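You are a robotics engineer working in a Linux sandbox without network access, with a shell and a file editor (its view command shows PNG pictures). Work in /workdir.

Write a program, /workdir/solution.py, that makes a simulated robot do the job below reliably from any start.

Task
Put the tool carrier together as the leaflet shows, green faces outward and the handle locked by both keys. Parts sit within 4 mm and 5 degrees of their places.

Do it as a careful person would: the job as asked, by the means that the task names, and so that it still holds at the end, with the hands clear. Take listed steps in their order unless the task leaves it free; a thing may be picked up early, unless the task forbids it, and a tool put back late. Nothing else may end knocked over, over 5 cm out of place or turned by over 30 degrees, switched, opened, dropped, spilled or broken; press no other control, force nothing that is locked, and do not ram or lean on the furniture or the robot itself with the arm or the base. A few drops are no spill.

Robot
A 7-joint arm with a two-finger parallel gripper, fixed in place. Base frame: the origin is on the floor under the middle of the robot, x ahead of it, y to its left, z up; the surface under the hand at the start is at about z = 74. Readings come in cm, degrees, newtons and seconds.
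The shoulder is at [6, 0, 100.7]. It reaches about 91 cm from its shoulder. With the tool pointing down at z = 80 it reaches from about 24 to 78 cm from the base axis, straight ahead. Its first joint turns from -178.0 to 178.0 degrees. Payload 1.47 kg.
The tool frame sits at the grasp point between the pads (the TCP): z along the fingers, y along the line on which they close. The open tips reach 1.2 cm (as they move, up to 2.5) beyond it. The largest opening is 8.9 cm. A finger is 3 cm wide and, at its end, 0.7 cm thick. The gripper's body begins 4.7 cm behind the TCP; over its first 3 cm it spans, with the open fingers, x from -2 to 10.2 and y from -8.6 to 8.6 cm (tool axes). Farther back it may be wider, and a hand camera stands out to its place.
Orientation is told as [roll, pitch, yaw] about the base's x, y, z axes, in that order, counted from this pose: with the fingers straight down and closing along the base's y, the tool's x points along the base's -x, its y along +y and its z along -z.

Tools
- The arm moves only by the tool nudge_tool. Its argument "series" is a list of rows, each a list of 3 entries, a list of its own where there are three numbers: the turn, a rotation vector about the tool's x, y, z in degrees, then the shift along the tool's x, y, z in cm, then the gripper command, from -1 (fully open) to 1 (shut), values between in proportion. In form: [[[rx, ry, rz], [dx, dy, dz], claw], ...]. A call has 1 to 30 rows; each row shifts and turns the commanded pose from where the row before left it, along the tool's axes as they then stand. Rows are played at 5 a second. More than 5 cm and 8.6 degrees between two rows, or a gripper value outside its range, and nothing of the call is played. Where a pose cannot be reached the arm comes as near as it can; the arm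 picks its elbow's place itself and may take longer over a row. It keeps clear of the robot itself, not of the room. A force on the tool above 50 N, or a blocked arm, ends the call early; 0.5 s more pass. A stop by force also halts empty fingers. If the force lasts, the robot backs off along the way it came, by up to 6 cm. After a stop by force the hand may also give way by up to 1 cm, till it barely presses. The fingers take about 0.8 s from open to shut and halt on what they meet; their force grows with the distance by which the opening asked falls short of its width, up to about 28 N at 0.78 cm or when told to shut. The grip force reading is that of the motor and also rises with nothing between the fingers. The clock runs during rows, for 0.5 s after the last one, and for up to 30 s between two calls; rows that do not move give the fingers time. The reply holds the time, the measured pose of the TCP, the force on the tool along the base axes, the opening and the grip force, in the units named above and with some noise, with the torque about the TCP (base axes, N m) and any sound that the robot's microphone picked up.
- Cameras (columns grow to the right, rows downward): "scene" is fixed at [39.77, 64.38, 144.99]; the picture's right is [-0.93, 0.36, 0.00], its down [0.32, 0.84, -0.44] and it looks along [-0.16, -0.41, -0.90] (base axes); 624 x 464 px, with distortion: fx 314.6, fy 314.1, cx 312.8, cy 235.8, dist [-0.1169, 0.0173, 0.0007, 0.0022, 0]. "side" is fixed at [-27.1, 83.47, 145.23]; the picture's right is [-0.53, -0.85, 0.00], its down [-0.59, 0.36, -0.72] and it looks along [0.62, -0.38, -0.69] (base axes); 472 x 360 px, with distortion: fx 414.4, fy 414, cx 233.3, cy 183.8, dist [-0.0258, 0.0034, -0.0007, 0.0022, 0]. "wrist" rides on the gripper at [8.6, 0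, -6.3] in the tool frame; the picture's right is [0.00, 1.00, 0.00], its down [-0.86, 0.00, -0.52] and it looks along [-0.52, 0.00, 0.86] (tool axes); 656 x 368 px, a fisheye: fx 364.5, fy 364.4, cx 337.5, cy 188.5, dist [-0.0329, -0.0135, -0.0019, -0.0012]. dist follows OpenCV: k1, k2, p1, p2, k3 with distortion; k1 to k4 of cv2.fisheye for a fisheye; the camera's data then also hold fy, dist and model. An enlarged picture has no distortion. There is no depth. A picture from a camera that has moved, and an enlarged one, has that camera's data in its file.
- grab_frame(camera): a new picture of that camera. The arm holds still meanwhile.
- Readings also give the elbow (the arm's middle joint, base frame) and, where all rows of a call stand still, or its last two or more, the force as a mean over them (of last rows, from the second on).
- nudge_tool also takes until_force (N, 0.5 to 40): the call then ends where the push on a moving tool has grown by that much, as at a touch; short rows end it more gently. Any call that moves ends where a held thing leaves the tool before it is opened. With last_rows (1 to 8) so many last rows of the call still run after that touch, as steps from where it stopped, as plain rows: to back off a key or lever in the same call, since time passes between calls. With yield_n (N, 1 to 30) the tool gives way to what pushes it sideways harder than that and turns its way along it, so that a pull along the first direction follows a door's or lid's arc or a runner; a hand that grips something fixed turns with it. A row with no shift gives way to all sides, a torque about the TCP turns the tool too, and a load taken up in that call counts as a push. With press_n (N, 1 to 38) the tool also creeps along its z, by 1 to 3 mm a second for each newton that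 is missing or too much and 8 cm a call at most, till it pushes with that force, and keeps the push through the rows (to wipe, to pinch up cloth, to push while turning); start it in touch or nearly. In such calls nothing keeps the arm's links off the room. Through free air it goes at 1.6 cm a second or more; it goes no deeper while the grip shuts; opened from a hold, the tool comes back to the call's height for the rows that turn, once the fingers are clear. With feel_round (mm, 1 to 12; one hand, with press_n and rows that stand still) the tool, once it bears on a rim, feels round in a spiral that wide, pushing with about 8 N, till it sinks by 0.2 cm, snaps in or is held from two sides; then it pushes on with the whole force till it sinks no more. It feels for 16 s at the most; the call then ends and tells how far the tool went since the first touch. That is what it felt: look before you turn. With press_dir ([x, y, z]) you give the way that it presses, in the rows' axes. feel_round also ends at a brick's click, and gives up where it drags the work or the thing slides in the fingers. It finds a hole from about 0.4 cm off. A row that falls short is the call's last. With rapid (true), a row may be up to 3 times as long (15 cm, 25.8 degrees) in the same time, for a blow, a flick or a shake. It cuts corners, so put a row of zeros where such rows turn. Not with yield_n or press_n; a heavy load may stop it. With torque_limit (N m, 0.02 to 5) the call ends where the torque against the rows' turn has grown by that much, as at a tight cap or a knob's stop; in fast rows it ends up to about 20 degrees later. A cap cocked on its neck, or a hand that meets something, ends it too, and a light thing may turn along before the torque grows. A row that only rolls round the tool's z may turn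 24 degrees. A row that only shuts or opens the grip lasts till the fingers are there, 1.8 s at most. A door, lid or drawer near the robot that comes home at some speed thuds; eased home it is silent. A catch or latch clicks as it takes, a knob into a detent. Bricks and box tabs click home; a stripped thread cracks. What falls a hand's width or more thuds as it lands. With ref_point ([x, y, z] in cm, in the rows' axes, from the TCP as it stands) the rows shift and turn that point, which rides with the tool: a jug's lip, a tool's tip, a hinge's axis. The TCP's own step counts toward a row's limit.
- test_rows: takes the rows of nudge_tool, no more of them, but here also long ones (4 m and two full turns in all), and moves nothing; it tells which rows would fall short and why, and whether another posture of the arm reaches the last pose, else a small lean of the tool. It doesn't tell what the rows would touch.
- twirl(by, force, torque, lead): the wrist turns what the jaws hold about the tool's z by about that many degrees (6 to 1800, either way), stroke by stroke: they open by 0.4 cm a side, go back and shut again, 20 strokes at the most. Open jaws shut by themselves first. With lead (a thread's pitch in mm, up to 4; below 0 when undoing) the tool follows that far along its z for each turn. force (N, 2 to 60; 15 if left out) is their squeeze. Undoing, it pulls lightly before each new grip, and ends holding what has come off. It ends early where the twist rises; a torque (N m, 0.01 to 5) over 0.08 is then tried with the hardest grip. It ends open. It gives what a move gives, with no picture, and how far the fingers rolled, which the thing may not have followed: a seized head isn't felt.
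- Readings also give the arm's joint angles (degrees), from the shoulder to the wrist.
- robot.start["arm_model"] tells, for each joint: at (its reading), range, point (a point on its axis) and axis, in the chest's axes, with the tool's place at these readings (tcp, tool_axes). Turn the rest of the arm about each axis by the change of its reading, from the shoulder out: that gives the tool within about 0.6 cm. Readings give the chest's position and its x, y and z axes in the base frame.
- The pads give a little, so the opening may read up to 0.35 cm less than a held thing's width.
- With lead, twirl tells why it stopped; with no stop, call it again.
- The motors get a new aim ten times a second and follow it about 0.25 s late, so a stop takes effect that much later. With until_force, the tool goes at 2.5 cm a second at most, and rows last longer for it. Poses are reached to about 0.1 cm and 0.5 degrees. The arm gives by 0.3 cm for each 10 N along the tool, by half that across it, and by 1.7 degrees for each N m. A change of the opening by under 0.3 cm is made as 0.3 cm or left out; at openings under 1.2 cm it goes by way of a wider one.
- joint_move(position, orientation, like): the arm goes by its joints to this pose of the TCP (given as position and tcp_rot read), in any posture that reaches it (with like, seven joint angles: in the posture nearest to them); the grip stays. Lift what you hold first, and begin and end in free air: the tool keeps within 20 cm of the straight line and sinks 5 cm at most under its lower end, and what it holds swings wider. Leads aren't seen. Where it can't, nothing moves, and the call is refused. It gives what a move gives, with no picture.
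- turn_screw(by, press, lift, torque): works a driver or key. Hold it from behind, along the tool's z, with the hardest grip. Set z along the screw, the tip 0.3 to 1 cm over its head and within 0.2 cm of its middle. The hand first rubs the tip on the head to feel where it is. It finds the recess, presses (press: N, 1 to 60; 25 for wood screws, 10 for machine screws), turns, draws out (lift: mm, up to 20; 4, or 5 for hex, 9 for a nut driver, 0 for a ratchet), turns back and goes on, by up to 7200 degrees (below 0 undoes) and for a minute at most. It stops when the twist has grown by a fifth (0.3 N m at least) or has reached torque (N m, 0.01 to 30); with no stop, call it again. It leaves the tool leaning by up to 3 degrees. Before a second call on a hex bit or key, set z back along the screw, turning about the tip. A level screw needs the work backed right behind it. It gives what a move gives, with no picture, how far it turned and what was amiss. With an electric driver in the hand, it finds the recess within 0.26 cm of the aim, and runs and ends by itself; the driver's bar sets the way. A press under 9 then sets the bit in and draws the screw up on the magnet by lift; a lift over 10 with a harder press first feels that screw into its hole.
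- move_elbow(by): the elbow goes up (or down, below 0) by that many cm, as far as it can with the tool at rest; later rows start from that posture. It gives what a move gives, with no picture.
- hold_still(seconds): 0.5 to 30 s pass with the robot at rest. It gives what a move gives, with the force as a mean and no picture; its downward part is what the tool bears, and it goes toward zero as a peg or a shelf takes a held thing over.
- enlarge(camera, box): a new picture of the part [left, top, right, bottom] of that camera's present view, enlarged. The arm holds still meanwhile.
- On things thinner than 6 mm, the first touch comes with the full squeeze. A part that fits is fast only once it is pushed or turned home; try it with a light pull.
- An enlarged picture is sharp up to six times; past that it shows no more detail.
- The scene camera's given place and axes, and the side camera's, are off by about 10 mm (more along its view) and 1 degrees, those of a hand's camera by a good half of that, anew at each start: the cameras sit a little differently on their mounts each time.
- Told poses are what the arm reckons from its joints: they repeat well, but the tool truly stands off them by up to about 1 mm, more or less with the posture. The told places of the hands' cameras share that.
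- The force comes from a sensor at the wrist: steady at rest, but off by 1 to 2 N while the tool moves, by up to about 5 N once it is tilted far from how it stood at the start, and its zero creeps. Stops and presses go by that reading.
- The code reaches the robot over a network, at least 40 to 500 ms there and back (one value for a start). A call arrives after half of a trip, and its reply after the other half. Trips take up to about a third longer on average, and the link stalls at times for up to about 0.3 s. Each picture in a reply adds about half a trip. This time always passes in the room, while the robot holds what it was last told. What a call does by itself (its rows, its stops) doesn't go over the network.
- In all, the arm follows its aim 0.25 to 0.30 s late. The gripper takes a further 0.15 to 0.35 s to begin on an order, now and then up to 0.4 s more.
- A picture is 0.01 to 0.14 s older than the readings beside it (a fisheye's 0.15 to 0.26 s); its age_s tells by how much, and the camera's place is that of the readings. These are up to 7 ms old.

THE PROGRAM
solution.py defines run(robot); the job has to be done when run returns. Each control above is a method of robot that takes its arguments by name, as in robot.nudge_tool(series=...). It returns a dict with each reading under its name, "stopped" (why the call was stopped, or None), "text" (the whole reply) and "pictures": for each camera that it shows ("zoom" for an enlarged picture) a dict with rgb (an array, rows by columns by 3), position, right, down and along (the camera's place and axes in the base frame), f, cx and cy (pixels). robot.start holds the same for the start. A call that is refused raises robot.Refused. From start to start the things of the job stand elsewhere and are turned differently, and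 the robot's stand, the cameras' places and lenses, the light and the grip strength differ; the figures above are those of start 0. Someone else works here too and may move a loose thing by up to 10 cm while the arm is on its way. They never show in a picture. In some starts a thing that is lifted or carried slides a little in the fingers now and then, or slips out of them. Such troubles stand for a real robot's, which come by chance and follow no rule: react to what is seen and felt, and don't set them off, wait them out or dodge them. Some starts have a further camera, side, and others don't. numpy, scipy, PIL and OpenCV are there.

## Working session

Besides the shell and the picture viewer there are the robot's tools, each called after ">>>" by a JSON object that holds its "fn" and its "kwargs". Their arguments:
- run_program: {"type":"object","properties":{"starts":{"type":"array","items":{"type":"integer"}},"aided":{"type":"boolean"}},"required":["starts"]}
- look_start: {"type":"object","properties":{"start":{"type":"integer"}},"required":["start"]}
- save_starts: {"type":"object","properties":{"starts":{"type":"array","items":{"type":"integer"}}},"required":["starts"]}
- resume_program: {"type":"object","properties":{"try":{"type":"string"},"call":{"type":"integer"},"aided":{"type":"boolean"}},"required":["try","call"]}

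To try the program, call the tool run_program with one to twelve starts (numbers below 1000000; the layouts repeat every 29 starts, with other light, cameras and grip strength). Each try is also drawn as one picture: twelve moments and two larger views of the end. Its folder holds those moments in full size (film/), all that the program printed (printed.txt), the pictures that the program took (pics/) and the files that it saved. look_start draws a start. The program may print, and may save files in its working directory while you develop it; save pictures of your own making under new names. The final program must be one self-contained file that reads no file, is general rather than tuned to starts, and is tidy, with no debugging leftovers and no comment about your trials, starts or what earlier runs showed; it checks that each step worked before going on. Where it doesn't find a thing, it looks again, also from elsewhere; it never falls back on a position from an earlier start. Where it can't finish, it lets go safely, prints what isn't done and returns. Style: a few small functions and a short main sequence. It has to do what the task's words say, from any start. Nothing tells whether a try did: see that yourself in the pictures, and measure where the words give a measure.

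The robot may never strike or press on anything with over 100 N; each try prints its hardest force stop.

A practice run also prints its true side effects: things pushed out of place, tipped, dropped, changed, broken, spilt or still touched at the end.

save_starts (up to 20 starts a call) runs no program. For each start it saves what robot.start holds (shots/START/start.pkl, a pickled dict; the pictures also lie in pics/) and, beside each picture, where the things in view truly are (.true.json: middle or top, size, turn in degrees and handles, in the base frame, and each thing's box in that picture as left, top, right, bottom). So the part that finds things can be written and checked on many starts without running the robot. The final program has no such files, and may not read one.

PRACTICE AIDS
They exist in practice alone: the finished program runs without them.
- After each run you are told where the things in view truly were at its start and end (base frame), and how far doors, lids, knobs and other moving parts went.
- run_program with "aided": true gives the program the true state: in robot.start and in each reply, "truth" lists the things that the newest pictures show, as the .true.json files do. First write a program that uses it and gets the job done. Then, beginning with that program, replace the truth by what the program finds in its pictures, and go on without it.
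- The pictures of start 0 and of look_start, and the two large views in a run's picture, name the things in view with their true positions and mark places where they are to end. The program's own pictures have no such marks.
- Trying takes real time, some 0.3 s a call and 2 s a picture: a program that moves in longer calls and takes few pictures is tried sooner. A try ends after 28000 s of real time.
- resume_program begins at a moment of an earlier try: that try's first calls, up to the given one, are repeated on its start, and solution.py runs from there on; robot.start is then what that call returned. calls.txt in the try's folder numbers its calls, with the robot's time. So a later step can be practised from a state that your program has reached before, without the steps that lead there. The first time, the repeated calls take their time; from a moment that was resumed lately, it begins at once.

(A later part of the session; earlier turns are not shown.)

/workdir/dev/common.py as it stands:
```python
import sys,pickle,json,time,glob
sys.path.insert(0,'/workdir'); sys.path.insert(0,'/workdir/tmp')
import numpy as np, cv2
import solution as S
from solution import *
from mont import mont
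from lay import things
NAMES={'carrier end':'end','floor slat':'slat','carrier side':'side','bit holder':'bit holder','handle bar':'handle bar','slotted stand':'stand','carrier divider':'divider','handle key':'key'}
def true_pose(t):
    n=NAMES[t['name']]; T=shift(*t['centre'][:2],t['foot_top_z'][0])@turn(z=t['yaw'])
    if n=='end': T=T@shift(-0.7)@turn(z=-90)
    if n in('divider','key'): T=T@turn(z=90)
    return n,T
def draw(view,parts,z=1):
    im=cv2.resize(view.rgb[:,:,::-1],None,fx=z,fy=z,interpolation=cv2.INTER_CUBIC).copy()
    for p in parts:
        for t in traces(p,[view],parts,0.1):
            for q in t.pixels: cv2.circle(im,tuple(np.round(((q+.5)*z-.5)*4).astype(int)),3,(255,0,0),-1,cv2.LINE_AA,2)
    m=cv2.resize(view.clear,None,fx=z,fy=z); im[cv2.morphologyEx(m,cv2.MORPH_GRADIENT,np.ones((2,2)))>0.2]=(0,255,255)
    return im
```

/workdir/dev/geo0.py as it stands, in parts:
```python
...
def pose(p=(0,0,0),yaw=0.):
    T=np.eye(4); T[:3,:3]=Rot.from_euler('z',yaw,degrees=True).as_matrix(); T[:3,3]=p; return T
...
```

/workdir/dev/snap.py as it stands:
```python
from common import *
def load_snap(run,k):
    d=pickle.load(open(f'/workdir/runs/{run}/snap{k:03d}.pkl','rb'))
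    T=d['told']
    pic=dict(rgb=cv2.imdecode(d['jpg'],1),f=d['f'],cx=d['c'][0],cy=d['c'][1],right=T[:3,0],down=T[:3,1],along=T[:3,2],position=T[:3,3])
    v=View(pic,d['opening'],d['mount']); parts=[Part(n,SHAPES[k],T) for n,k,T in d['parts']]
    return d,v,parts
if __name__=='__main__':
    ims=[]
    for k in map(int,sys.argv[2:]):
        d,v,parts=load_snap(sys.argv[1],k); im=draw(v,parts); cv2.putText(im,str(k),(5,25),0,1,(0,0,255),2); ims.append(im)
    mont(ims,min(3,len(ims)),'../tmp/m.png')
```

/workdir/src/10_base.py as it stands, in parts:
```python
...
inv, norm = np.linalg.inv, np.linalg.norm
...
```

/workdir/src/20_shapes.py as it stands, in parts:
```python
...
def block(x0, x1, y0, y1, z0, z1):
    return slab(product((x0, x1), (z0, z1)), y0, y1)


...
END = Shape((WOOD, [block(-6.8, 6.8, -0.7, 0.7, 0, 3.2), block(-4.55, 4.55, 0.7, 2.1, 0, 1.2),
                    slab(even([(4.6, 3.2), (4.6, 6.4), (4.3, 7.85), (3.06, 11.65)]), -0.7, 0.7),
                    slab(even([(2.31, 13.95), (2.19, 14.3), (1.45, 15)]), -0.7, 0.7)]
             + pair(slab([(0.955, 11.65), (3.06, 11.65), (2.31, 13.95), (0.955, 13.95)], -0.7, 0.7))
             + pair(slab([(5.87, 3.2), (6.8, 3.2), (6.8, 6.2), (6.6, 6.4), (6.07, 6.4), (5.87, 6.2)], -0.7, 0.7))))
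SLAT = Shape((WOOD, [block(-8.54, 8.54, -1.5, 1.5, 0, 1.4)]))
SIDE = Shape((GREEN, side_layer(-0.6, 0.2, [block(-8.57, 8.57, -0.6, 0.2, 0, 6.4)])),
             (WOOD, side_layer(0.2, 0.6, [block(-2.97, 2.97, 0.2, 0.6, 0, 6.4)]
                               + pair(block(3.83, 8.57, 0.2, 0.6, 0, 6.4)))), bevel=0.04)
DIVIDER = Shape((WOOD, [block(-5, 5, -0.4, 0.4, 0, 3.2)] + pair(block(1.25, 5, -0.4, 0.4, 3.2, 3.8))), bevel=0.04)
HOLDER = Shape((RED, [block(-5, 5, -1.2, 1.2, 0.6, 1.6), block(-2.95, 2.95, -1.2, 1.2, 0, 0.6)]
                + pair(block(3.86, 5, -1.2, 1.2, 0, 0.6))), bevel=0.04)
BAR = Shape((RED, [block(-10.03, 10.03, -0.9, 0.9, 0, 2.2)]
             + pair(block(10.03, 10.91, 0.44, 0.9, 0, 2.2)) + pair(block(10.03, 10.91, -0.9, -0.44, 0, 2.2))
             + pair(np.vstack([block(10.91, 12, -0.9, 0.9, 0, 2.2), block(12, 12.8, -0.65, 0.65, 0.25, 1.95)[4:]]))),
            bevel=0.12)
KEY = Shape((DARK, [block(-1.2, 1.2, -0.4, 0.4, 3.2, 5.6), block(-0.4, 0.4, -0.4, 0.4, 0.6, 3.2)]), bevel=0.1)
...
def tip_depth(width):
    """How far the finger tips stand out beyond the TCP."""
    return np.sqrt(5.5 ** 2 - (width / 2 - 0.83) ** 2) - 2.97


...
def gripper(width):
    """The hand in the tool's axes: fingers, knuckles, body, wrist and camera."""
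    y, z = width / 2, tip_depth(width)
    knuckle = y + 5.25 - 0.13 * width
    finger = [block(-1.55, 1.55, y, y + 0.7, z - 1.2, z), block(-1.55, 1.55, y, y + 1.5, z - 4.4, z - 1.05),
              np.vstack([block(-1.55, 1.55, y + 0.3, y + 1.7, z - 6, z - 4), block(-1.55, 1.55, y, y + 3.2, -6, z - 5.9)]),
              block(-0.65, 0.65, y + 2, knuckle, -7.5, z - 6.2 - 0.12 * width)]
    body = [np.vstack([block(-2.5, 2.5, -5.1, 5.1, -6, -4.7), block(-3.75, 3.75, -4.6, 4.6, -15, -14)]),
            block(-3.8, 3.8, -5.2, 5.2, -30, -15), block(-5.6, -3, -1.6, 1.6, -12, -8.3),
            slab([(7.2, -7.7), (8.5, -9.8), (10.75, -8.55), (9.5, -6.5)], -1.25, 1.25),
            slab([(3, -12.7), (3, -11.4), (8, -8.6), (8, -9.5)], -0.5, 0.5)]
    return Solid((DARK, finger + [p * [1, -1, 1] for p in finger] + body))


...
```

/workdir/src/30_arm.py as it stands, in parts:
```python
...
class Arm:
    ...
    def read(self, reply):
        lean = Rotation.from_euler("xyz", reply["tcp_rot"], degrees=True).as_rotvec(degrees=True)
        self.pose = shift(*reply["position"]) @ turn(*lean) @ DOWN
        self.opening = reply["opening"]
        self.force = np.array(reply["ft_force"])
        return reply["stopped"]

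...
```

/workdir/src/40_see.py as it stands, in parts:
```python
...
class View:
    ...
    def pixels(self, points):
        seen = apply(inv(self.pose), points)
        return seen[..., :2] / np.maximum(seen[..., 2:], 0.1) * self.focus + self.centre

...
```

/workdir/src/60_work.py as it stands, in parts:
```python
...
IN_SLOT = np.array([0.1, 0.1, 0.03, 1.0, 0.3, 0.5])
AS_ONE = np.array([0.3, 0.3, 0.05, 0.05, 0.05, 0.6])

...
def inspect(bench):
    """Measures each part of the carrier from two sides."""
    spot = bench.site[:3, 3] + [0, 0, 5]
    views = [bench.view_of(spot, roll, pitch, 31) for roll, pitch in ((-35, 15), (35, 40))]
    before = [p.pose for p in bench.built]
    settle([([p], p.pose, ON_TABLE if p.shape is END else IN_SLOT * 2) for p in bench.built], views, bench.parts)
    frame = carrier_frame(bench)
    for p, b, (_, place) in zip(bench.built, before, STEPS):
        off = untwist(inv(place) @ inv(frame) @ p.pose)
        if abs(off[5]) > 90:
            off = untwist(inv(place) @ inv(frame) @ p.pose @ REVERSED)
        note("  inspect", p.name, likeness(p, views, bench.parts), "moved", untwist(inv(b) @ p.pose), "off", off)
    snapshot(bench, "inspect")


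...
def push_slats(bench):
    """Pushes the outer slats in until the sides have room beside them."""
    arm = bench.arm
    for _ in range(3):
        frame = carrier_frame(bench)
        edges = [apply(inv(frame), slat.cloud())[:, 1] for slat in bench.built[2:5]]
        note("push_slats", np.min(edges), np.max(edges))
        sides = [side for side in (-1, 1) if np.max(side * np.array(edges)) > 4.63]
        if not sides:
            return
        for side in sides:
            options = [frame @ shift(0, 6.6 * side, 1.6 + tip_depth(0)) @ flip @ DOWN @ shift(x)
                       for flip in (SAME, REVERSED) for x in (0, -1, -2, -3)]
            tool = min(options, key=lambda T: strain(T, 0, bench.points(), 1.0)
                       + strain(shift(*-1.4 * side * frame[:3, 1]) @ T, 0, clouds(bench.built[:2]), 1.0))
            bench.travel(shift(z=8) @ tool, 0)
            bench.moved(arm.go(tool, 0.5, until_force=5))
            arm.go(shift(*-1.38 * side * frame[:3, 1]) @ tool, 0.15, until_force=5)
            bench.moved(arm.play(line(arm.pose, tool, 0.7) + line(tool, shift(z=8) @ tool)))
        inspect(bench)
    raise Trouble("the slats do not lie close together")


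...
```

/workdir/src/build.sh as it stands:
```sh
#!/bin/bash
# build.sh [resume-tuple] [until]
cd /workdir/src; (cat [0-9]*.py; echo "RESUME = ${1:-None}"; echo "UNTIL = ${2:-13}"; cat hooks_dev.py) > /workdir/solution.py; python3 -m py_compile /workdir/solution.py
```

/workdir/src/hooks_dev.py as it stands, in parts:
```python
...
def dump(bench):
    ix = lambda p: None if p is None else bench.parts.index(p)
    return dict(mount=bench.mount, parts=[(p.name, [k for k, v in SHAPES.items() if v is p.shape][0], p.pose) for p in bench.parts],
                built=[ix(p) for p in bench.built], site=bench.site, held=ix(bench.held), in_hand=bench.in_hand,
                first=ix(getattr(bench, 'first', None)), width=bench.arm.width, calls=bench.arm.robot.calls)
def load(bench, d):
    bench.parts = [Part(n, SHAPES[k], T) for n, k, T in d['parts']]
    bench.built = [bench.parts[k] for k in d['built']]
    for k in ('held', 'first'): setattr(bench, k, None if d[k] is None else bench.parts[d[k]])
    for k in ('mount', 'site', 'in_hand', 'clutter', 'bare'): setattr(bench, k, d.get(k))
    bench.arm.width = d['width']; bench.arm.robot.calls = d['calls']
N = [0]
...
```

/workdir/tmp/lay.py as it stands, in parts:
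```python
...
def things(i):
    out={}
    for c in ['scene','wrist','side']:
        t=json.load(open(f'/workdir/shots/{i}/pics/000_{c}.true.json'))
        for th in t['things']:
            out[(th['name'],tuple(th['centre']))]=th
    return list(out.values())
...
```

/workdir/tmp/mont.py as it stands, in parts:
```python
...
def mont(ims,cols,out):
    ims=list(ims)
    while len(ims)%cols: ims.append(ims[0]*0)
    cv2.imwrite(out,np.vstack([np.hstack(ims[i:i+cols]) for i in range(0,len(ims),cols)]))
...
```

```bash
cd /workdir; cat runs/013_start0/log.txt | cut -c1-170
```

```text
pick slat 0.38 [-3.18  0.    2.89] -4.00 5.00 0 [ 18.56  50.14  76.9  121.87  -3.4   -2.11]
  sight slat 0.86 [-0.07  0.06  0.   -0.    0.    0.01] #1
   go [-0.09 -0.01 -0.01  0.21  0.1   0.13] [-0.2 -0.3  0.2] 
   go [0.13 0.01 0.01 0.21 0.1  0.13] [-0.4  0.  -0.2] 
  grip 3.00 [-0.3  0.2 -0.1] [ 0.12 -0.   -0.    0.11  0.1   0.13]
   go [-0.07  0.04  0.03  0.   -0.    0.  ] [-0.3 -0.2 -0.4] 
   slid? [127.86 105.51] [-0.    0.    0.08 -0.   -0.67  0.01]
  measure 0.77 [ 0.02 -0.03  0.02 -0.    0.13 -0.09] carrier [ 0.01 -0.01  0.02 -0.   -0.    0.07] #2
   truth floor slat [ 0.06 -0.04 -0.04] tilt 0 z [-0.04 -0.05]
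   go [-0.03 -0.01  0.02  0.01  0.03  0.1 ] [-0.3 -0.3 -0.2] 
   go [0.07 0.01 0.05 0.01 0.03 0.1 ] [-0.4 -0.3 -0.4] 
   slid? [132.87 132.83] [-0.08  0.    0.02 -0.    0.37 -0.  ]
  measure 0.81 [-0.   -0.04 -0.   -0.    0.01 -0.09] carrier [ 0.01 -0.01  0.   -0.   -0.    0.01] #3
   truth floor slat [ 0.03 -0.09  0.04] tilt 0 z [0.04 0.03]
   go [ 0.   -0.02 -0.    0.01  0.04  0.02] [ 0.  -0.5 -0.1] 
   go [ 0.02 -0.04  0.04  0.01  0.04  0.02] [-0.6 -0.4 -0.5] 
   go [ 0.04 -0.03 -0.03  0.11  0.14  0.02] [0.  0.  0.3] 
  lower [ 0.05  0.03  0.04  0.11 -0.14 -0.03] [0.  0.  0.3] 
   go [-0.03 -0.   -0.01  0.01 -0.    0.1 ] [ 0.3 -0.2 -0.4] 
   go [-0.03 -0.02 -0.08 -0.    0.   -0.  ] [-0.1 -0.3 -0.3] 
  inspect end 0.88 moved [-0.01 -0.01 -0.    0.   -0.   -0.03] off [ 0.   -0.13  0.    0.02 -0.01  0.13]
  inspect end 0.94 moved [-0.01  0.01 -0.   -0.01  0.01 -0.03] off [ 0.   -0.13  0.   -0.02  0.02 -0.02]
  inspect slat 0.83 moved [ 0.17  0.05 -0.   -0.33 -0.05 -0.11] off [-0.17 -0.05 -0.    0.33  0.05 -0.06] #4
== state 3 call 117 cpu 1
pick slat 0.68 [-3.18  0.    3.34] -4.00 5.00 0 [52.62 65.69 77.35  1.8  -0.13  4.  ]
  sight slat 0.86 [-0.04 -0.06 -0.   -0.   -0.    0.08] #5
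   go [-0.    0.06 -0.02 -0.19  0.1   0.2 ] [ 0.2 -0.3 -0.5] 
   go [ 0.04 -0.03 -0.02 -0.19  0.1   0.2 ] [-0.2  0.   0. ] 
  grip 3.00 [-0.4 -0.1 -0.2] [ 0.03 -0.01 -0.03 -0.19  0.1   0.2 ]
   go [ 0.   -0.01  0.01 -0.   -0.    0.  ] [ 0.  -0.7 -0.5] 
   slid? [133.16 134.3 ] [-0.21 -0.    0.04  0.    0.83 -0.01]
  measure 0.79 [-0.03 -0.04 -0.02  0.01 -0.13 -0.08] carrier [ 0.02 -0.   -0.   -0.   -0.    0.07] #6
   truth floor slat [-0.05 -0.07  0.03] tilt 0 z [ 0.07 -0.  ]
   go [ 0.01  0.02  0.01  0.11  0.17 -0.08] [ 0.1 -0.1 -0.6] 
   go [-0.01 -0.    0.05  0.1   0.17 -0.18] [ 0.   0.1 -0.3] 
   slid? [131.51 106.64] [ 0.29  0.01 -0.18 -0.01 -1.44 -0.03]
  measure 0.78 [-0.01 -0.03 -0.01  0.01 -0.   -0.03] carrier [ 0.   -0.   -0.   -0.    0.   -0.05] #7
   truth floor slat [-0.07 -0.03  0.01] tilt 0 z [-0.06  0.08]
   go [-0.01 -0.03  0.02  0.11  0.16 -0.26] [0.1 0.1 0. ] 
   go [ 0.04  0.01 -0.05  0.11  0.16 -0.16] [ 0.  -0.2 -0.4] 
   go [-0.01 -0.02  0.02  0.11  0.16 -0.16] [ 0.2 -0.5 -0.1] 
  lower [ 0.    0.04 -0.01  0.12 -0.16  0.15] [ 0.2 -0.5 -0.1] 
   go [-0.03  0.06 -0.08 -0.   -0.   -0.  ] [-0.2 -0.2 -0.3] 
   go [0.09 0.01 0.02 0.01 0.   0.1 ] [ 0.  -0.1 -0.2] 
  inspect end 0.88 moved [-0.02 -0.03 -0.    0.01 -0.   -0.03] off [ 0.   -0.14  0.    0.03 -0.01  0.11]
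  inspect end 0.94 moved [ 0.01  0.01 -0.   -0.01  0.01 -0.06] off [ 0.   -0.14  0.   -0.03  0.03 -0.06]
  inspect slat 0.84 moved [ 0.02 -0.01 -0.01  1.59  0.01 -0.01] off [-0.17 -0.05 -0.01 -1.27  0.04 -0.05]
  inspect slat 0.83 moved [-0.16  0.06  0.01  0.26  0.17  0.38] off [ 0.18 -0.07  0.01 -0.26 -0.17  0.4 ] #8
== state 4 call 138 cpu 2
pick slat 1.31 [-3.18  0.    3.34] -4.00 5.00 0 [44.81 61.01 77.35  2.82 -0.2   4.  ]
  sight slat 0.86 [-0.06 -0.07 -0.   -0.   -0.   -0.06] #9
   go [-0.05  0.03 -0.05  0.01  0.2   0.17] [ 0.  -0.3  0.1] 
   go [-0.01 -0.03  0.02  0.01  0.2   0.17] [ 0.  -0.8  0. ] 
  grip 3.00 [ 0.  -0.4  0.2] [-0.   -0.04  0.    0.01  0.3   0.17]
   go [-0.   -0.02  0.07 -0.   -0.1  -0.  ] [-0.1 -0.2 -0.3] 
   slid? [125.67  83.88] [ 0.65  0.01 -0.15 -0.01 -2.86  0.01]
  measure 0.75 [-0.01 -0.04 -0.    0.01 -0.05 -0.09] carrier [ 0.07 -0.02 -0.02 -0.    0.   -0.16] #10
   truth floor slat [ 0.01 -0.06 -0.03] tilt 0 z [-0.01 -0.06]
   go [-0.01 -0.04 -0.03  0.02 -0.25  0.08] [-0.2 -0.4 -0.1] 
   go [-0.06 -0.    0.07  0.02 -0.15  0.18] [-0.2 -0.2 -0.1] 
   slid? [105.47  99.68] [ 0.01  0.    0.06 -0.    0.01  0.01]
  measure 0.63 [-0.02 -0.01 -0.01  0.   -0.14 -0.05] carrier [-0.06  0.02  0.03 -0.   -0.    0.24] #11
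   truth floor slat [-0.02 -0.01  0.08] tilt 0 z [0.12 0.03]
   go [-0.01 -0.01 -0.03  0.03 -0.3   0.28] [ 0.2 -0.1  0.1] 
   go [-0.   -0.02  0.    0.2   0.1  -0.22] [ 0.  -0.3 -0.3] 
   go [ 0.01  0.01  0.01  0.2   0.1  -0.22] [-0.1 -0.9 -0.1] 
  lower [ 0.02  0.02 -0.01  0.21 -0.1   0.21] [-0.1 -0.9 -0.1] 
   go [ 0.01 -0.01 -0.03  0.11  0.    0.1 ] [ 0.3 -0.1  0. ] 
   go [ 0.02  0.01  0.02 -0.01 -0.   -0.1 ] [ 0.1 -0.2  0. ] 
  inspect end 0.86 moved [-0.04  0.01 -0.    0.   -0.   -0.05] off [ 0.   -0.13  0.    0.03 -0.02  0.19]
  inspect end 0.94 moved [ 0.    0.01 -0.   -0.01  0.01 -0.12] off [ 0.   -0.13  0.   -0.03  0.04 -0.06]
  inspect slat 0.83 moved [ 0.   -0.06  0.02  0.49  0.04  0.28] off [-0.17 -0.02  0.01 -1.76 -0.01  0.35]
  inspect slat 0.84 moved [-0.   -0.02  0.    0.1   0.14 -0.01] off [ 0.18 -0.07  0.01 -0.36 -0.32  0.51]
  inspect slat 0.81 moved [ 0.06  0.03 -0.01  1.06  0.12  0.08] off [-0.07 -0.05 -0.   -1.06 -0.13  0.2 ] #12
== state 5 call 159 cpu 2
push_slats -4.70 4.55
   go [-0.01  0.01  0.02  0.    0.    0.19] [ 0.1 -0.3  0.5] 
   go [ 0.05 -0.03 -0.01  0.    0.    0.19] [-0.2 -0.2  0.2] 
  inspect end 0.88 moved [ 0.04 -0.02 -0.    0.   -0.01  0.05] off [ 0.   -0.14  0.    0.03 -0.03  0.22]
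  inspect end 0.93 moved [-0.03 -0.   -0.   -0.    0.    0.1 ] off [ 0.   -0.14  0.   -0.04  0.04  0.02]
  inspect slat 0.43 moved [-0.02 -0.19 -0.    0.19  0.03  0.22] off [-0.14  0.21  0.01 -1.96 -0.04  0.55]
  inspect slat 0.35 moved [-0.01 -0.05  0.02  0.31  0.15  0.05] off [ 0.21  0.02  0.03 -0.67 -0.47  0.54]
  inspect slat 0.51 moved [ 0.   -0.29  0.01  0.48  0.09 -0.24] off [-0.06  0.28  0.   -1.54 -0.22 -0.06] #13
push_slats -4.62 4.88
   go [ 0.04 -0.09  0.03 -0.1   0.1  -0.08] [ 0.2 -0.6  0.2] 
   go [-0.02  0.03 -0.02 -0.1   0.1  -0.08] [ 0.  -0.6 -0.1] 
  inspect end 0.87 moved [-0.   -0.01 -0.01  0.   -0.   -0.03] off [ 0.   -0.15  0.    0.03 -0.03  0.18]
  inspect end 0.89 moved [ 0.01  0.   -0.   -0.    0.   -0.02] off [ 0.   -0.15  0.   -0.04  0.05 -0.01]
  inspect slat 0.43 moved [ 0.05  0.06  0.01 -0.55  0.    0.64] off [-0.17  0.14  0.02 -1.41 -0.03  1.17]
  inspect slat 0.38 moved [ 0.07 -0.04  0.01  0.43  0.06  0.94] off [ 0.14  0.05  0.05 -1.11 -0.53  1.46]
  inspect slat 0.27 moved [ 0.05  0.11 -0.   -0.09  0.04 -0.47] off [-0.1   0.17  0.01 -1.45 -0.26 -0.54] #14
push_slats -4.72 4.83
   go [-0.02 -0.07 -0.03  0.1   0.2   0.03] [ 0.2 -0.6  0.3] 
   go [-0.03 -0.04 -0.04  0.2   0.2   0.03] [0.1 0.  0.1] 
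   go [ 0.    0.09  0.02 -0.1   0.1   0.13] [ 0.4 -0.3  0.2] 
   go [-0.   -0.07 -0.   -0.1   0.1   0.13] [ 0.1 -0.8  0.2] 
  inspect end 0.87 moved [ 0.02  0.02 -0.    0.   -0.    0.04] off [ 0.   -0.14  0.    0.03 -0.04  0.18]
  inspect end 0.90 moved [-0.01 -0.01 -0.   -0.    0.   -0.11] off [ 0.   -0.14  0.01 -0.04  0.05 -0.16]
  inspect slat 0.44 moved [-0.01  0.12  0.   -0.11 -0.05 -0.17] off [-0.17  0.03  0.03 -1.3   0.02  0.96]
  inspect slat 0.35 moved [0.02 0.04 0.01 0.11 0.1  0.26] off [ 0.11  0.02  0.06 -1.22 -0.63  1.68]
  inspect slat 0.34 moved [ 0.03  0.08 -0.    0.13  0.01 -0.17] off [-0.14  0.1   0.01 -1.57 -0.28 -0.75] #15
Traceback (most recent call last):
  File "solution.py", line 1313, in run
    do_step(bench, step); save(bench, step + 1)
    ~~~~~~~^^^^^^^^^^^^^
  File "solution.py", line 1260, in do_step
    push_slats(bench)
    ~~~~~~~~~~^^^^^^^
  File "solution.py", line 1172, in push_slats
    raise Trouble("the slats do not lie close together")
<run_path>.Trouble: the slats do not lie close together
```

```bash
cd /workdir/dev; cat > crop.py <<'E'
from snap import *
# crop.py run zoom size k... : overlays cropped about the site
ims=[]; z=float(sys.argv[2]); h=int(sys.argv[3])//2
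for k in map(int,sys.argv[4:]):
    d,v,parts=load_snap(sys.argv[1],k); im=draw(v,parts,z)
    c=(v.pixels(d['site'][:3,3]+[0,0,4])*z).astype(int); c=np.clip(c,h,im.shape[0]-h)
    im=im[c[1]-h:c[1]+h,c[0]-h:c[0]+h].copy(); cv2.putText(im,str(k),(5,25),0,1,(0,0,255),2); ims.append(im)
mont(ims,min(3,len(ims)),'../tmp/m.png')
E
python3 crop.py 013_start0 2 760 12 13; python3 - <<'E'
import pickle
L=pickle.load(open('/workdir/runs/013_start0/calls.pkl','rb'))
for i,(k,a,r) in enumerate(L):
    if 64<i<76: print(i,k,len(a.get('series',[])),r.get('position'),r.get('tcp_rot'),r.get('opening'),r.get('ft_force'))
E
```

```text
65 nudge_tool 17 [64.02, 31.01, 78.07] [0.0, 0.0, -42.8] 0.0 [0.1, -0.3, 0.5]
66 nudge_tool 11 [63.02, 30.01, 78.1] [0.0, 0.0, -42.8] 0.0 [-0.2, -0.2, 0.2]
67 nudge_tool 7 [64.01, 31.0, 86.15] [0.0, 0.0, -42.9] 0.0 [-0.1, -0.5, -0.4]
68 nudge_tool 30 [60.48, 27.25, 101.61] [0.0, 15.0, 172.6] 0.0 [-0.1, -0.1, -0.1]
69 nudge_tool 2 [60.48, 27.25, 101.61] [0.0, 15.0, 172.6] 0.0 [-0.1, 0.0, -0.3]
70 enlarge 0 None None None None
71 nudge_tool 19 [54.79, 20.92, 99.62] [-0.1, 40.1, -117.4] 0.0 [-1.3, 0.9, -0.2]
72 enlarge 0 None None None None
73 nudge_tool 27 [52.14, 23.93, 86.05] [0.1, 0.1, 137.5] 0.0 [0.2, -0.4, 0.5]
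74 nudge_tool 17 [52.25, 24.06, 78.05] [0.1, 0.1, 137.5] 0.0 [0.2, -0.6, 0.2]
75 nudge_tool 10 [53.06, 25.03, 78.1] [0.1, 0.1, 137.5] 0.0 [0.0, -0.6, -0.1]
```

View /workdir/tmp/m.png

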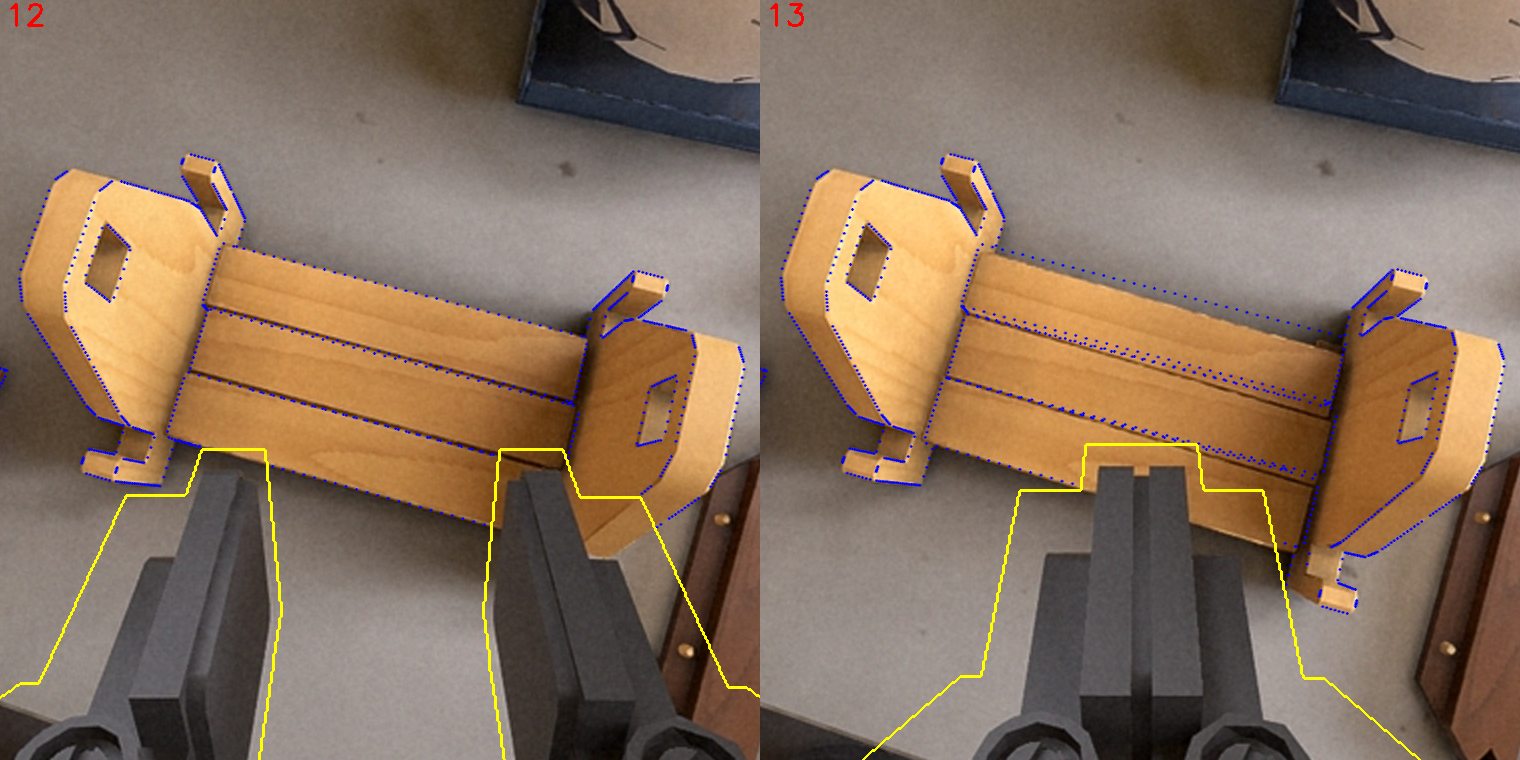

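```bash
cd /workdir; sed -n '1,2p;156,161p' runs/013_start0/calls.txt | cut -c1-150; cd src; python3 - <<'E'
def sub(f,a,b,n=1):
    s=open(f).read(); assert s.count(a)>=1,(f,a); open(f,'w').write(s.replace(a,b,n))
sub('60_work.py',"1.6 + tip_depth(0)","2.1 + tip_depth(0)")
sub('60_work.py',"-1.38 * side","-1.33 * side")
sub('60_work.py',"ON_TABLE if p.shape is END else IN_SLOT * 2)","PLAY[p.shape])")
sub('60_work.py',"AS_ONE =","""PLAY = {END: [0.3, 0.3, 0.02, 0.2, 0.05, 2], SLAT: [0.2, 0.2, 0.02, 0.1, 0.1, 1], SIDE: [0.2, 0.2, 0.1, 0.4, 0.4, 1],
        DIVIDER: [0.1, 0.1, 0.1, 0.4, 0.4, 1], HOLDER: [0.1, 0.2, 0.1, 0.4, 0.4, 1], BAR: [0.3, 0.1, 0.05, 0.4, 0.2, 0.5],
        KEY: [0.1, 0.1, 0.2, 1, 1, 2]}
AS_ONE =""")
sub('60_work.py',"> 4.63]","> 4.68]")
sub('20_shapes.py',"block(-1.55, 1.55, y, y + 1.5, z - 4.4, z - 1.05)","block(-1.55, 1.55, y, y + 1.5, z - 4.4, z - 0.85)")
E
./build.sh "('013_start0',5)" 13
```

```text
1 1.2 s nudge_tool
2 6.4 s nudge_tool
156 388.7 s enlarge
157 393.7 s nudge_tool
158 394.2 s enlarge
159 400.1 s nudge_tool
160 404.5 s nudge_tool
161 407.7 s nudge_tool
```

```bash
cd /workdir/src; sed -i "s/bench.arm.robot.calls = d\['calls'\]/bench.arm.robot.calls = d['calls'] - 1/" hooks_dev.py; python3 - <<'E'
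import pickle
d=pickle.load(open('/workdir/runs/013_start0/state5.pkl','rb')); d['calls']=158; pickle.dump(d,open('/workdir/runs/013_start0/state5.pkl','wb'))
E
./build.sh "('013_start0',5)" 13
```

```text
(no output)
```

>>> {"fn": "resume_program", "kwargs": {"try": "013_start0", "call": 157, "aided": true}}

```text
start 0: the program ran to its end; ended at 487 s after 36 calls; force stops 0; side effects: tt side0 is still touched; picture: runs/014_start0/film.png
truly, at the start (base frame, cm): carrier end middle [33.3, 57.9, 81.5], turned -47.0 degrees; carrier end middle [57.6, 35.9, 81.5], turned -138.0 degrees; floor slat middle [47.7, 54.7, 74.7], turned 54.0 degrees; floor slat middle [51.4, 45.2, 74.7], turned 48.0 degrees; floor slat middle [51.0, 17.9, 74.7], turned -40.0 degrees; carrier side middle [31.4, 69.1, 77.2], turned 61.0 degrees; carrier divider middle [21.4, 45.0, 76.4], turned 61.0 degrees; handle key middle [29.1, 40.8, 77.3], turned 61.0 degrees; carrier side middle [19.4, 67.8, 77.2], turned -127.0 degrees; carrier divider middle [23.8, 49.2, 76.4], turned 61.0 degrees; handle key middle [31.5, 45.0, 77.3], turned 61.0 degrees; bit holder middle [38.1, 34.5, 74.8], turned -141.0 degrees; handle bar middle [16.9, 76.4, 75.1], turned 50.0 degrees; slotted stand middle [24.7, 46.0, 74.9], turned -29.0 degrees
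truly, at the end (base frame, cm): carrier end middle [64.6, 21.5, 81.5], turned 137.0 degrees; carrier end middle [51.8, 33.0, 81.5], turned -43.0 degrees; floor slat middle [60.3, 29.5, 75.9], turned -42.0 degrees; floor slat middle [56.1, 25.1, 75.9], turned -42.0 degrees; floor slat middle [58.2, 27.3, 75.9], turned 138.0 degrees; carrier side middle [61.8, 31.1, 80.1], turned 138.0 degrees; carrier divider middle [21.4, 45.0, 76.4], turned 61.0 degrees; handle key middle [29.1, 40.8, 77.3], turned 61.0 degrees; carrier side middle [19.4, 67.8, 77.2], turned -127.0 degrees; carrier divider middle [23.8, 49.2, 76.4], turned 61.0 degrees; handle key middle [31.5, 45.0, 77.3], turned 61.0 degrees; bit holder middle [38.1, 34.5, 74.8], turned -141.0 degrees; handle bar middle [16.9, 76.4, 75.1], turned 50.0 degrees; soccer ball middle [81.6, 39.3, 84.2], turned -51.0 degrees; walnut rail middle [68.0, 12.1, 74.9], turned 44.0 degrees; blue bench tray middle [84.9, 38.8, 75.1], turned -40.0 degrees
~~^^^^^^^^^^^^^
  File "solution.py", line 1226, in drop_in
    raise Trouble(f"the {name} did not go in")
<run_path>.Trouble: the side did not go in
```

```bash
cd /workdir; grep -v '^   go' runs/014_start0/log.txt | cut -c1-170
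```

```text
push_slats -4.70 4.55
  inspect end 0.90 moved [ 0.02 -0.02 -0.01  0.   -0.    0.01] off [ 0.   -0.15  0.    0.03 -0.03  0.15]
  inspect end 0.93 moved [-0.01 -0.02 -0.01 -0.02  0.    0.04] off [-0.   -0.15  0.   -0.06  0.05 -0.07]
  inspect slat 0.83 moved [ 0.01 -0.02  0.   -0.   -0.   -0.16] off [-0.18  0.01  0.02 -1.76 -0.01  0.13]
  inspect slat 0.85 moved [ 0.   -0.    0.    0.01  0.   -0.08] off [ 0.18 -0.06  0.02 -0.37 -0.33  0.38]
  inspect slat 0.75 moved [ 0.03 -0.01 -0.    0.    0.01  0.07] off [-0.09 -0.03  0.   -1.06 -0.13  0.22] #1
push_slats -4.67 4.58
true_end [-0.05 -0.3  -0.01 -0.02  0.02 -0.22]
  lower [-0.03 -0.01  0.03  0.13  0.02 -0.09] [ 0.6 -0.4 -0.2] 
  inspect end 0.86 moved [ 0.03 -0.04 -0.01 -0.01 -0.   -0.14] off [-0.   -0.01  0.    0.03 -0.03 -0.1 ]
  inspect end 0.93 moved [-0.04  0.01 -0.01 -0.06  0.01 -0.15] off [ 0.   -0.01  0.01 -0.09  0.03 -0.1 ]
  inspect slat 0.80 moved [ 0.01  0.03  0.   -0.    0.    0.06] off [-0.01 -0.    0.03 -1.76 -0.01  0.08]
  inspect slat 0.83 moved [ 0.17  0.    0.    0.   -0.   -0.06] off [ 0.19 -0.05  0.03 -0.37 -0.32  0.22]
  inspect slat 0.70 moved [-0.03  0.02 -0.    0.   -0.    0.  ] off [ 0.12 -0.04  0.   -1.06 -0.13  0.12] #2
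true_end [ 0.03 -0.03  0.   -0.06  0.   -0.  ]
pick side 0.02 [-1.44  0.    6.36] 10.00 3.20 0 [70.   72.27 80.39 -8.77 -1.52 -9.88]
  sight side 0.91 [-0.03  0.   -0.    0.   -0.   -0.06] #3
  grip 1.20 [-0.2 -0.3  0. ] [-0.04  0.06  0.02  0.1   0.1  -0.02]
   slid? [180.24 189.38] [-0.2  -0.    0.02 -0.    0.34 -0.  ]
  measure 0.84 [-0.01  0.04  0.    0.01  0.    0.07] carrier [-0.04  0.02 -0.01 -0.    0.    0.17] #4
   truth carrier side [-0.02 -0.14 -0.05] tilt 0 z [-0.03 -0.07]
   slid? [174.34 171.2 ] [-0.08  0.   -0.15  0.   -0.83 -0.01]
  measure 0.81 [-0.01  0.    0.   -0.   -0.01  0.01] carrier [ 0.02  0.02 -0.01 -0.    0.    0.03] #5
   truth carrier side [ 0.04 -0.11 -0.05] tilt 0 z [-0.03 -0.07]
   STOP 192 time: 486.4
position: [62.79, 30.15, 83.22]
tcp_rot: [-0.1, 10.2, -42.2]
ft_force: [0.0, -1.0, -1.0]
torque: [0.06, 0.07, 0.0]
opening: 1.2
grasp_force: 27.5
joint angles: [48.7, 52.3, -39.0, 70.9, 40.8, 74.4, -131.8]
elbow: [25.39, 17.12, 115.4]
joints allow a turn about the tool's z of: [310.0, -5
  lower [-0.02  0.06  2.97  0.12 -0.09 -0.  ] [ 0. -1. -1.] stopped in row 28: the force on the tool changed by as much as was asked; the commanded pose now lies on the r
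   slid? [184.28 191.06] [-0.22 -0.   -0.05  0.   -0.03 -0.01]
  measure 0.86 [-0.01  0.01 -0.    0.    0.01  0.01] carrier [-0.16  0.03 -0.02 -0.    0.   -0.4 ] #6
   truth carrier side [ 0.06 -0.06  0.01] tilt 0 z [ 0.03 -0.01]
Traceback (most recent call last):
  File "solution.py", line 1316, in run
    do_step(bench, step); save(bench, step + 1)
    ~~~~~~~^^^^^^^^^^^^^
  File "solution.py", line 1265, in do_step
    drop_in(bench, step)
    ~~~~~~~^^^^^^^^^^^^^
  File "solution.py", line 1226, in drop_in
    raise Trouble(f"the {name} did not go in")
<run_path>.Trouble: the side did not go in
```

```bash
cd /workdir; tail -32 runs/014_start0/log.txt | grep '^   go' | cut -c1-170; cd dev; python3 - <<'E'
import pickle
L=pickle.load(open('/workdir/runs/014_start0/calls.pkl','rb'))
print(L[-2][2]['text'])
E
python3 - <<'E'
import sys; sys.path.insert(0,'/workdir/dev')
from snap import *
ims=[]
for k in (5,6):
    d,v,parts=load_snap('014_start0',k); ims.append(draw(v,parts,1.5))
cv2.imwrite('../tmp/m.png',np.hstack(ims))
E
```

```text
   go [-0.01 -0.02  0.04  0.04  0.1  -0.11] [ 0.3 -0.3 -0.2] 
   go [-0.01  0.01 -0.02  0.04  0.09 -0.07] [ 0.4 -0.6 -0.5] 
   go [-0.   -0.06  0.03  0.04  0.09 -0.07] [ 0.4 -0.5 -0.4] 
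   go [ 0.49 -0.04 -2.92  0.12  0.09  0.03] [ 0. -1. -1.] stopped in row 28: the force on the tool changed by as much 
time: 486.4
position: [62.79, 30.15, 83.22]
tcp_rot: [-0.1, 10.2, -42.2]
ft_force: [0.0, -1.0, -1.0]
torque: [0.06, 0.07, 0.0]
opening: 1.2
grasp_force: 27.5
joint angles: [48.7, 52.3, -39.0, 70.9, 40.8, 74.4, -131.8]
elbow: [25.39, 17.12, 115.4]
joints allow a turn about the tool's z of: [310.0, -50.0]
chest position: [0.01, -0.01, 100.69]
chest axes: [[1.0, 0.0, 0.0], [0.0, 1.0, 0.0], [0.0, 0.0, 1.0]]
stopped in row 28: the force on the tool changed by as much as was asked; the commanded pose now lies on the row's line, as far along as the tool got
```

View /workdir/tmp/m.png

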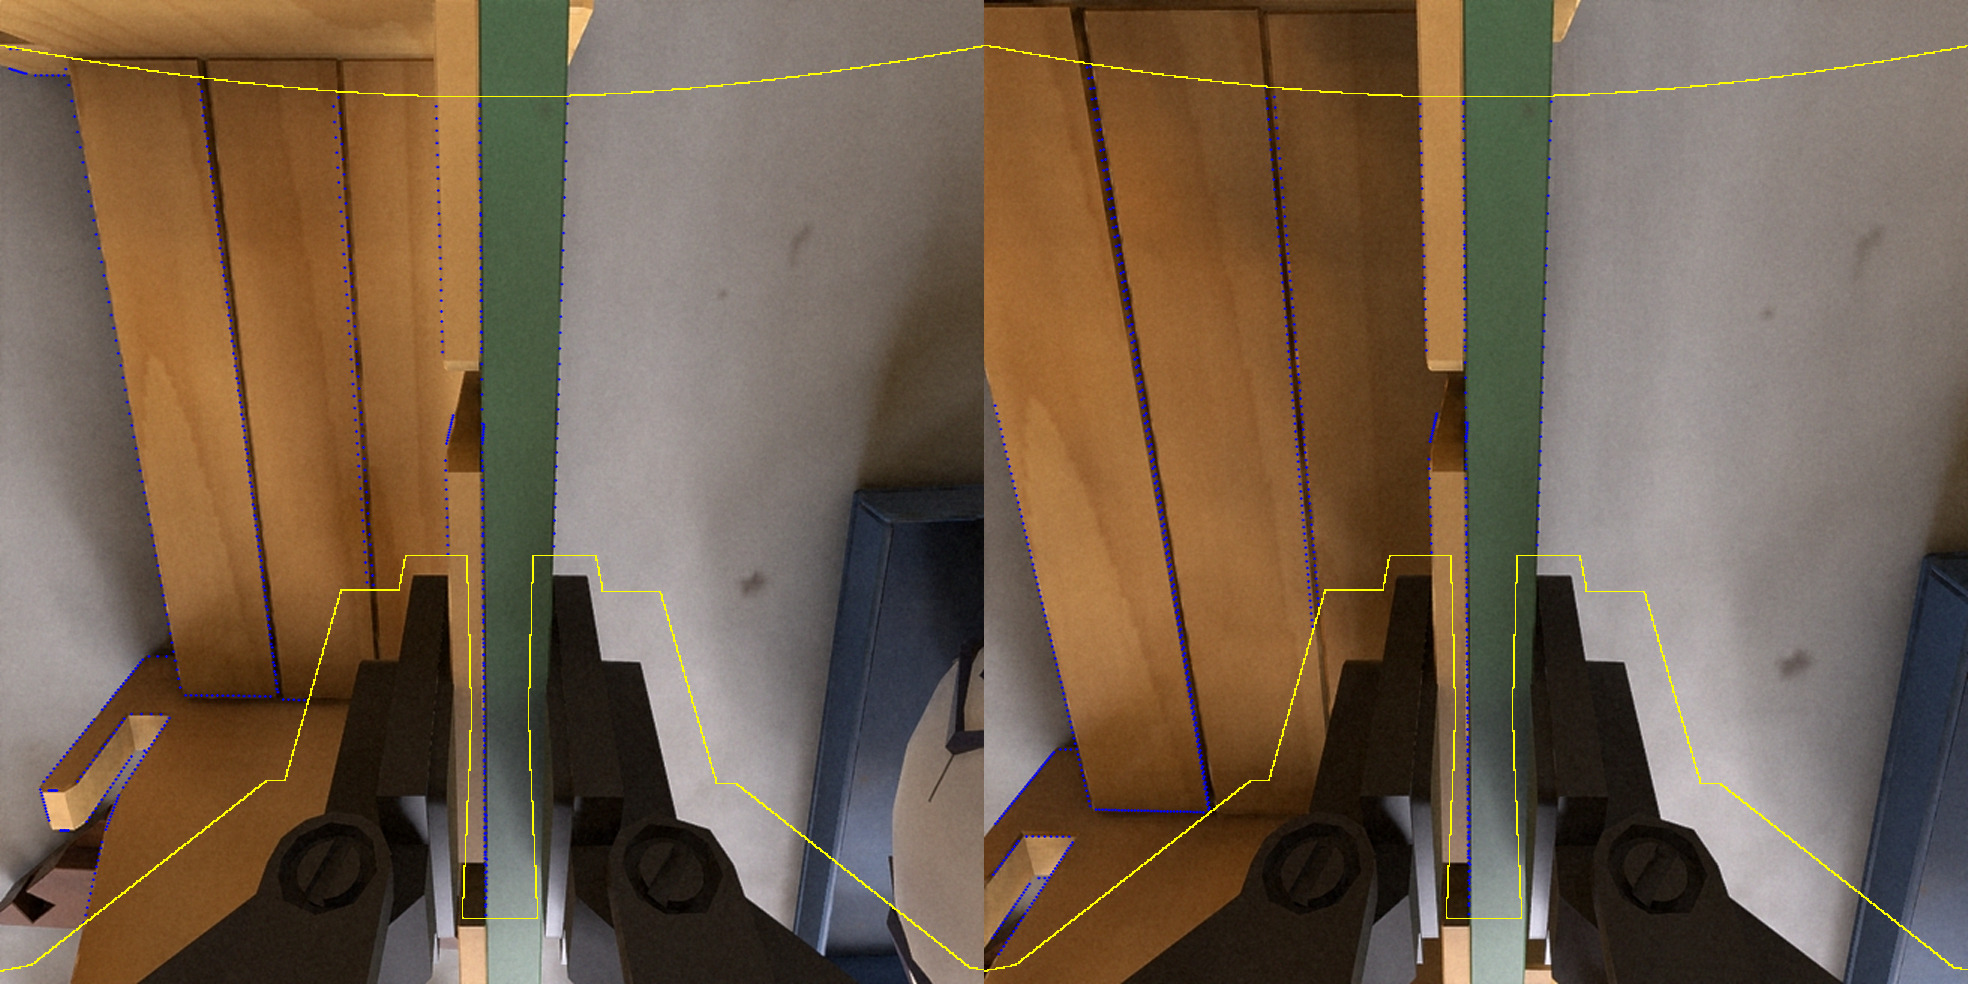

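```bash
cd /workdir/dev; python3 - <<'E'
from snap import *
np.set_printoptions(precision=2,suppress=True)
d,v,parts=load_snap('014_start0',3)
T=things(0) if callable(things) else things[0]
for t in T:
    if t['name'] in NAMES:
        n,P=true_pose(t)
        p=min([p for p in parts if p.name==n],key=lambda p:norm(p.pose[:3,3]-P[:3,3]))
        if norm(p.pose[:3,3]-P[:3,3])<1: print(n,p.pose[:3,3],p.pose[:3,3]-P[:3,3])
im=draw(v,parts,3)
d,v,parts=load_snap('014_start0',4)
im2=draw(v,parts,3)
cv2.imwrite('../tmp/m.png',np.hstack([im[100:1900,700:1300],im2[100:1900,700:1300]]))
E
```

```text
side [31.4  69.15 74.03] [-0.    0.05  0.03]
divider [21.47 45.08 74.52] [0.07 0.08 0.02]
key [29.17 40.83 74.52] [0.07 0.03 0.02]
side [19.45 67.9  74.04] [0.05 0.1  0.04]
divider [23.8  49.28 74.52] [-0.    0.08  0.02]
key [31.5  45.03 74.52] [-0.    0.03  0.02]
bit holder [38.13 34.55 74.01] [0.03 0.05 0.01]
handle bar [16.94 76.45 74.02] [0.04 0.05 0.02]
stand [24.73 46.02 74.02] [0.03 0.02 0.02]
```

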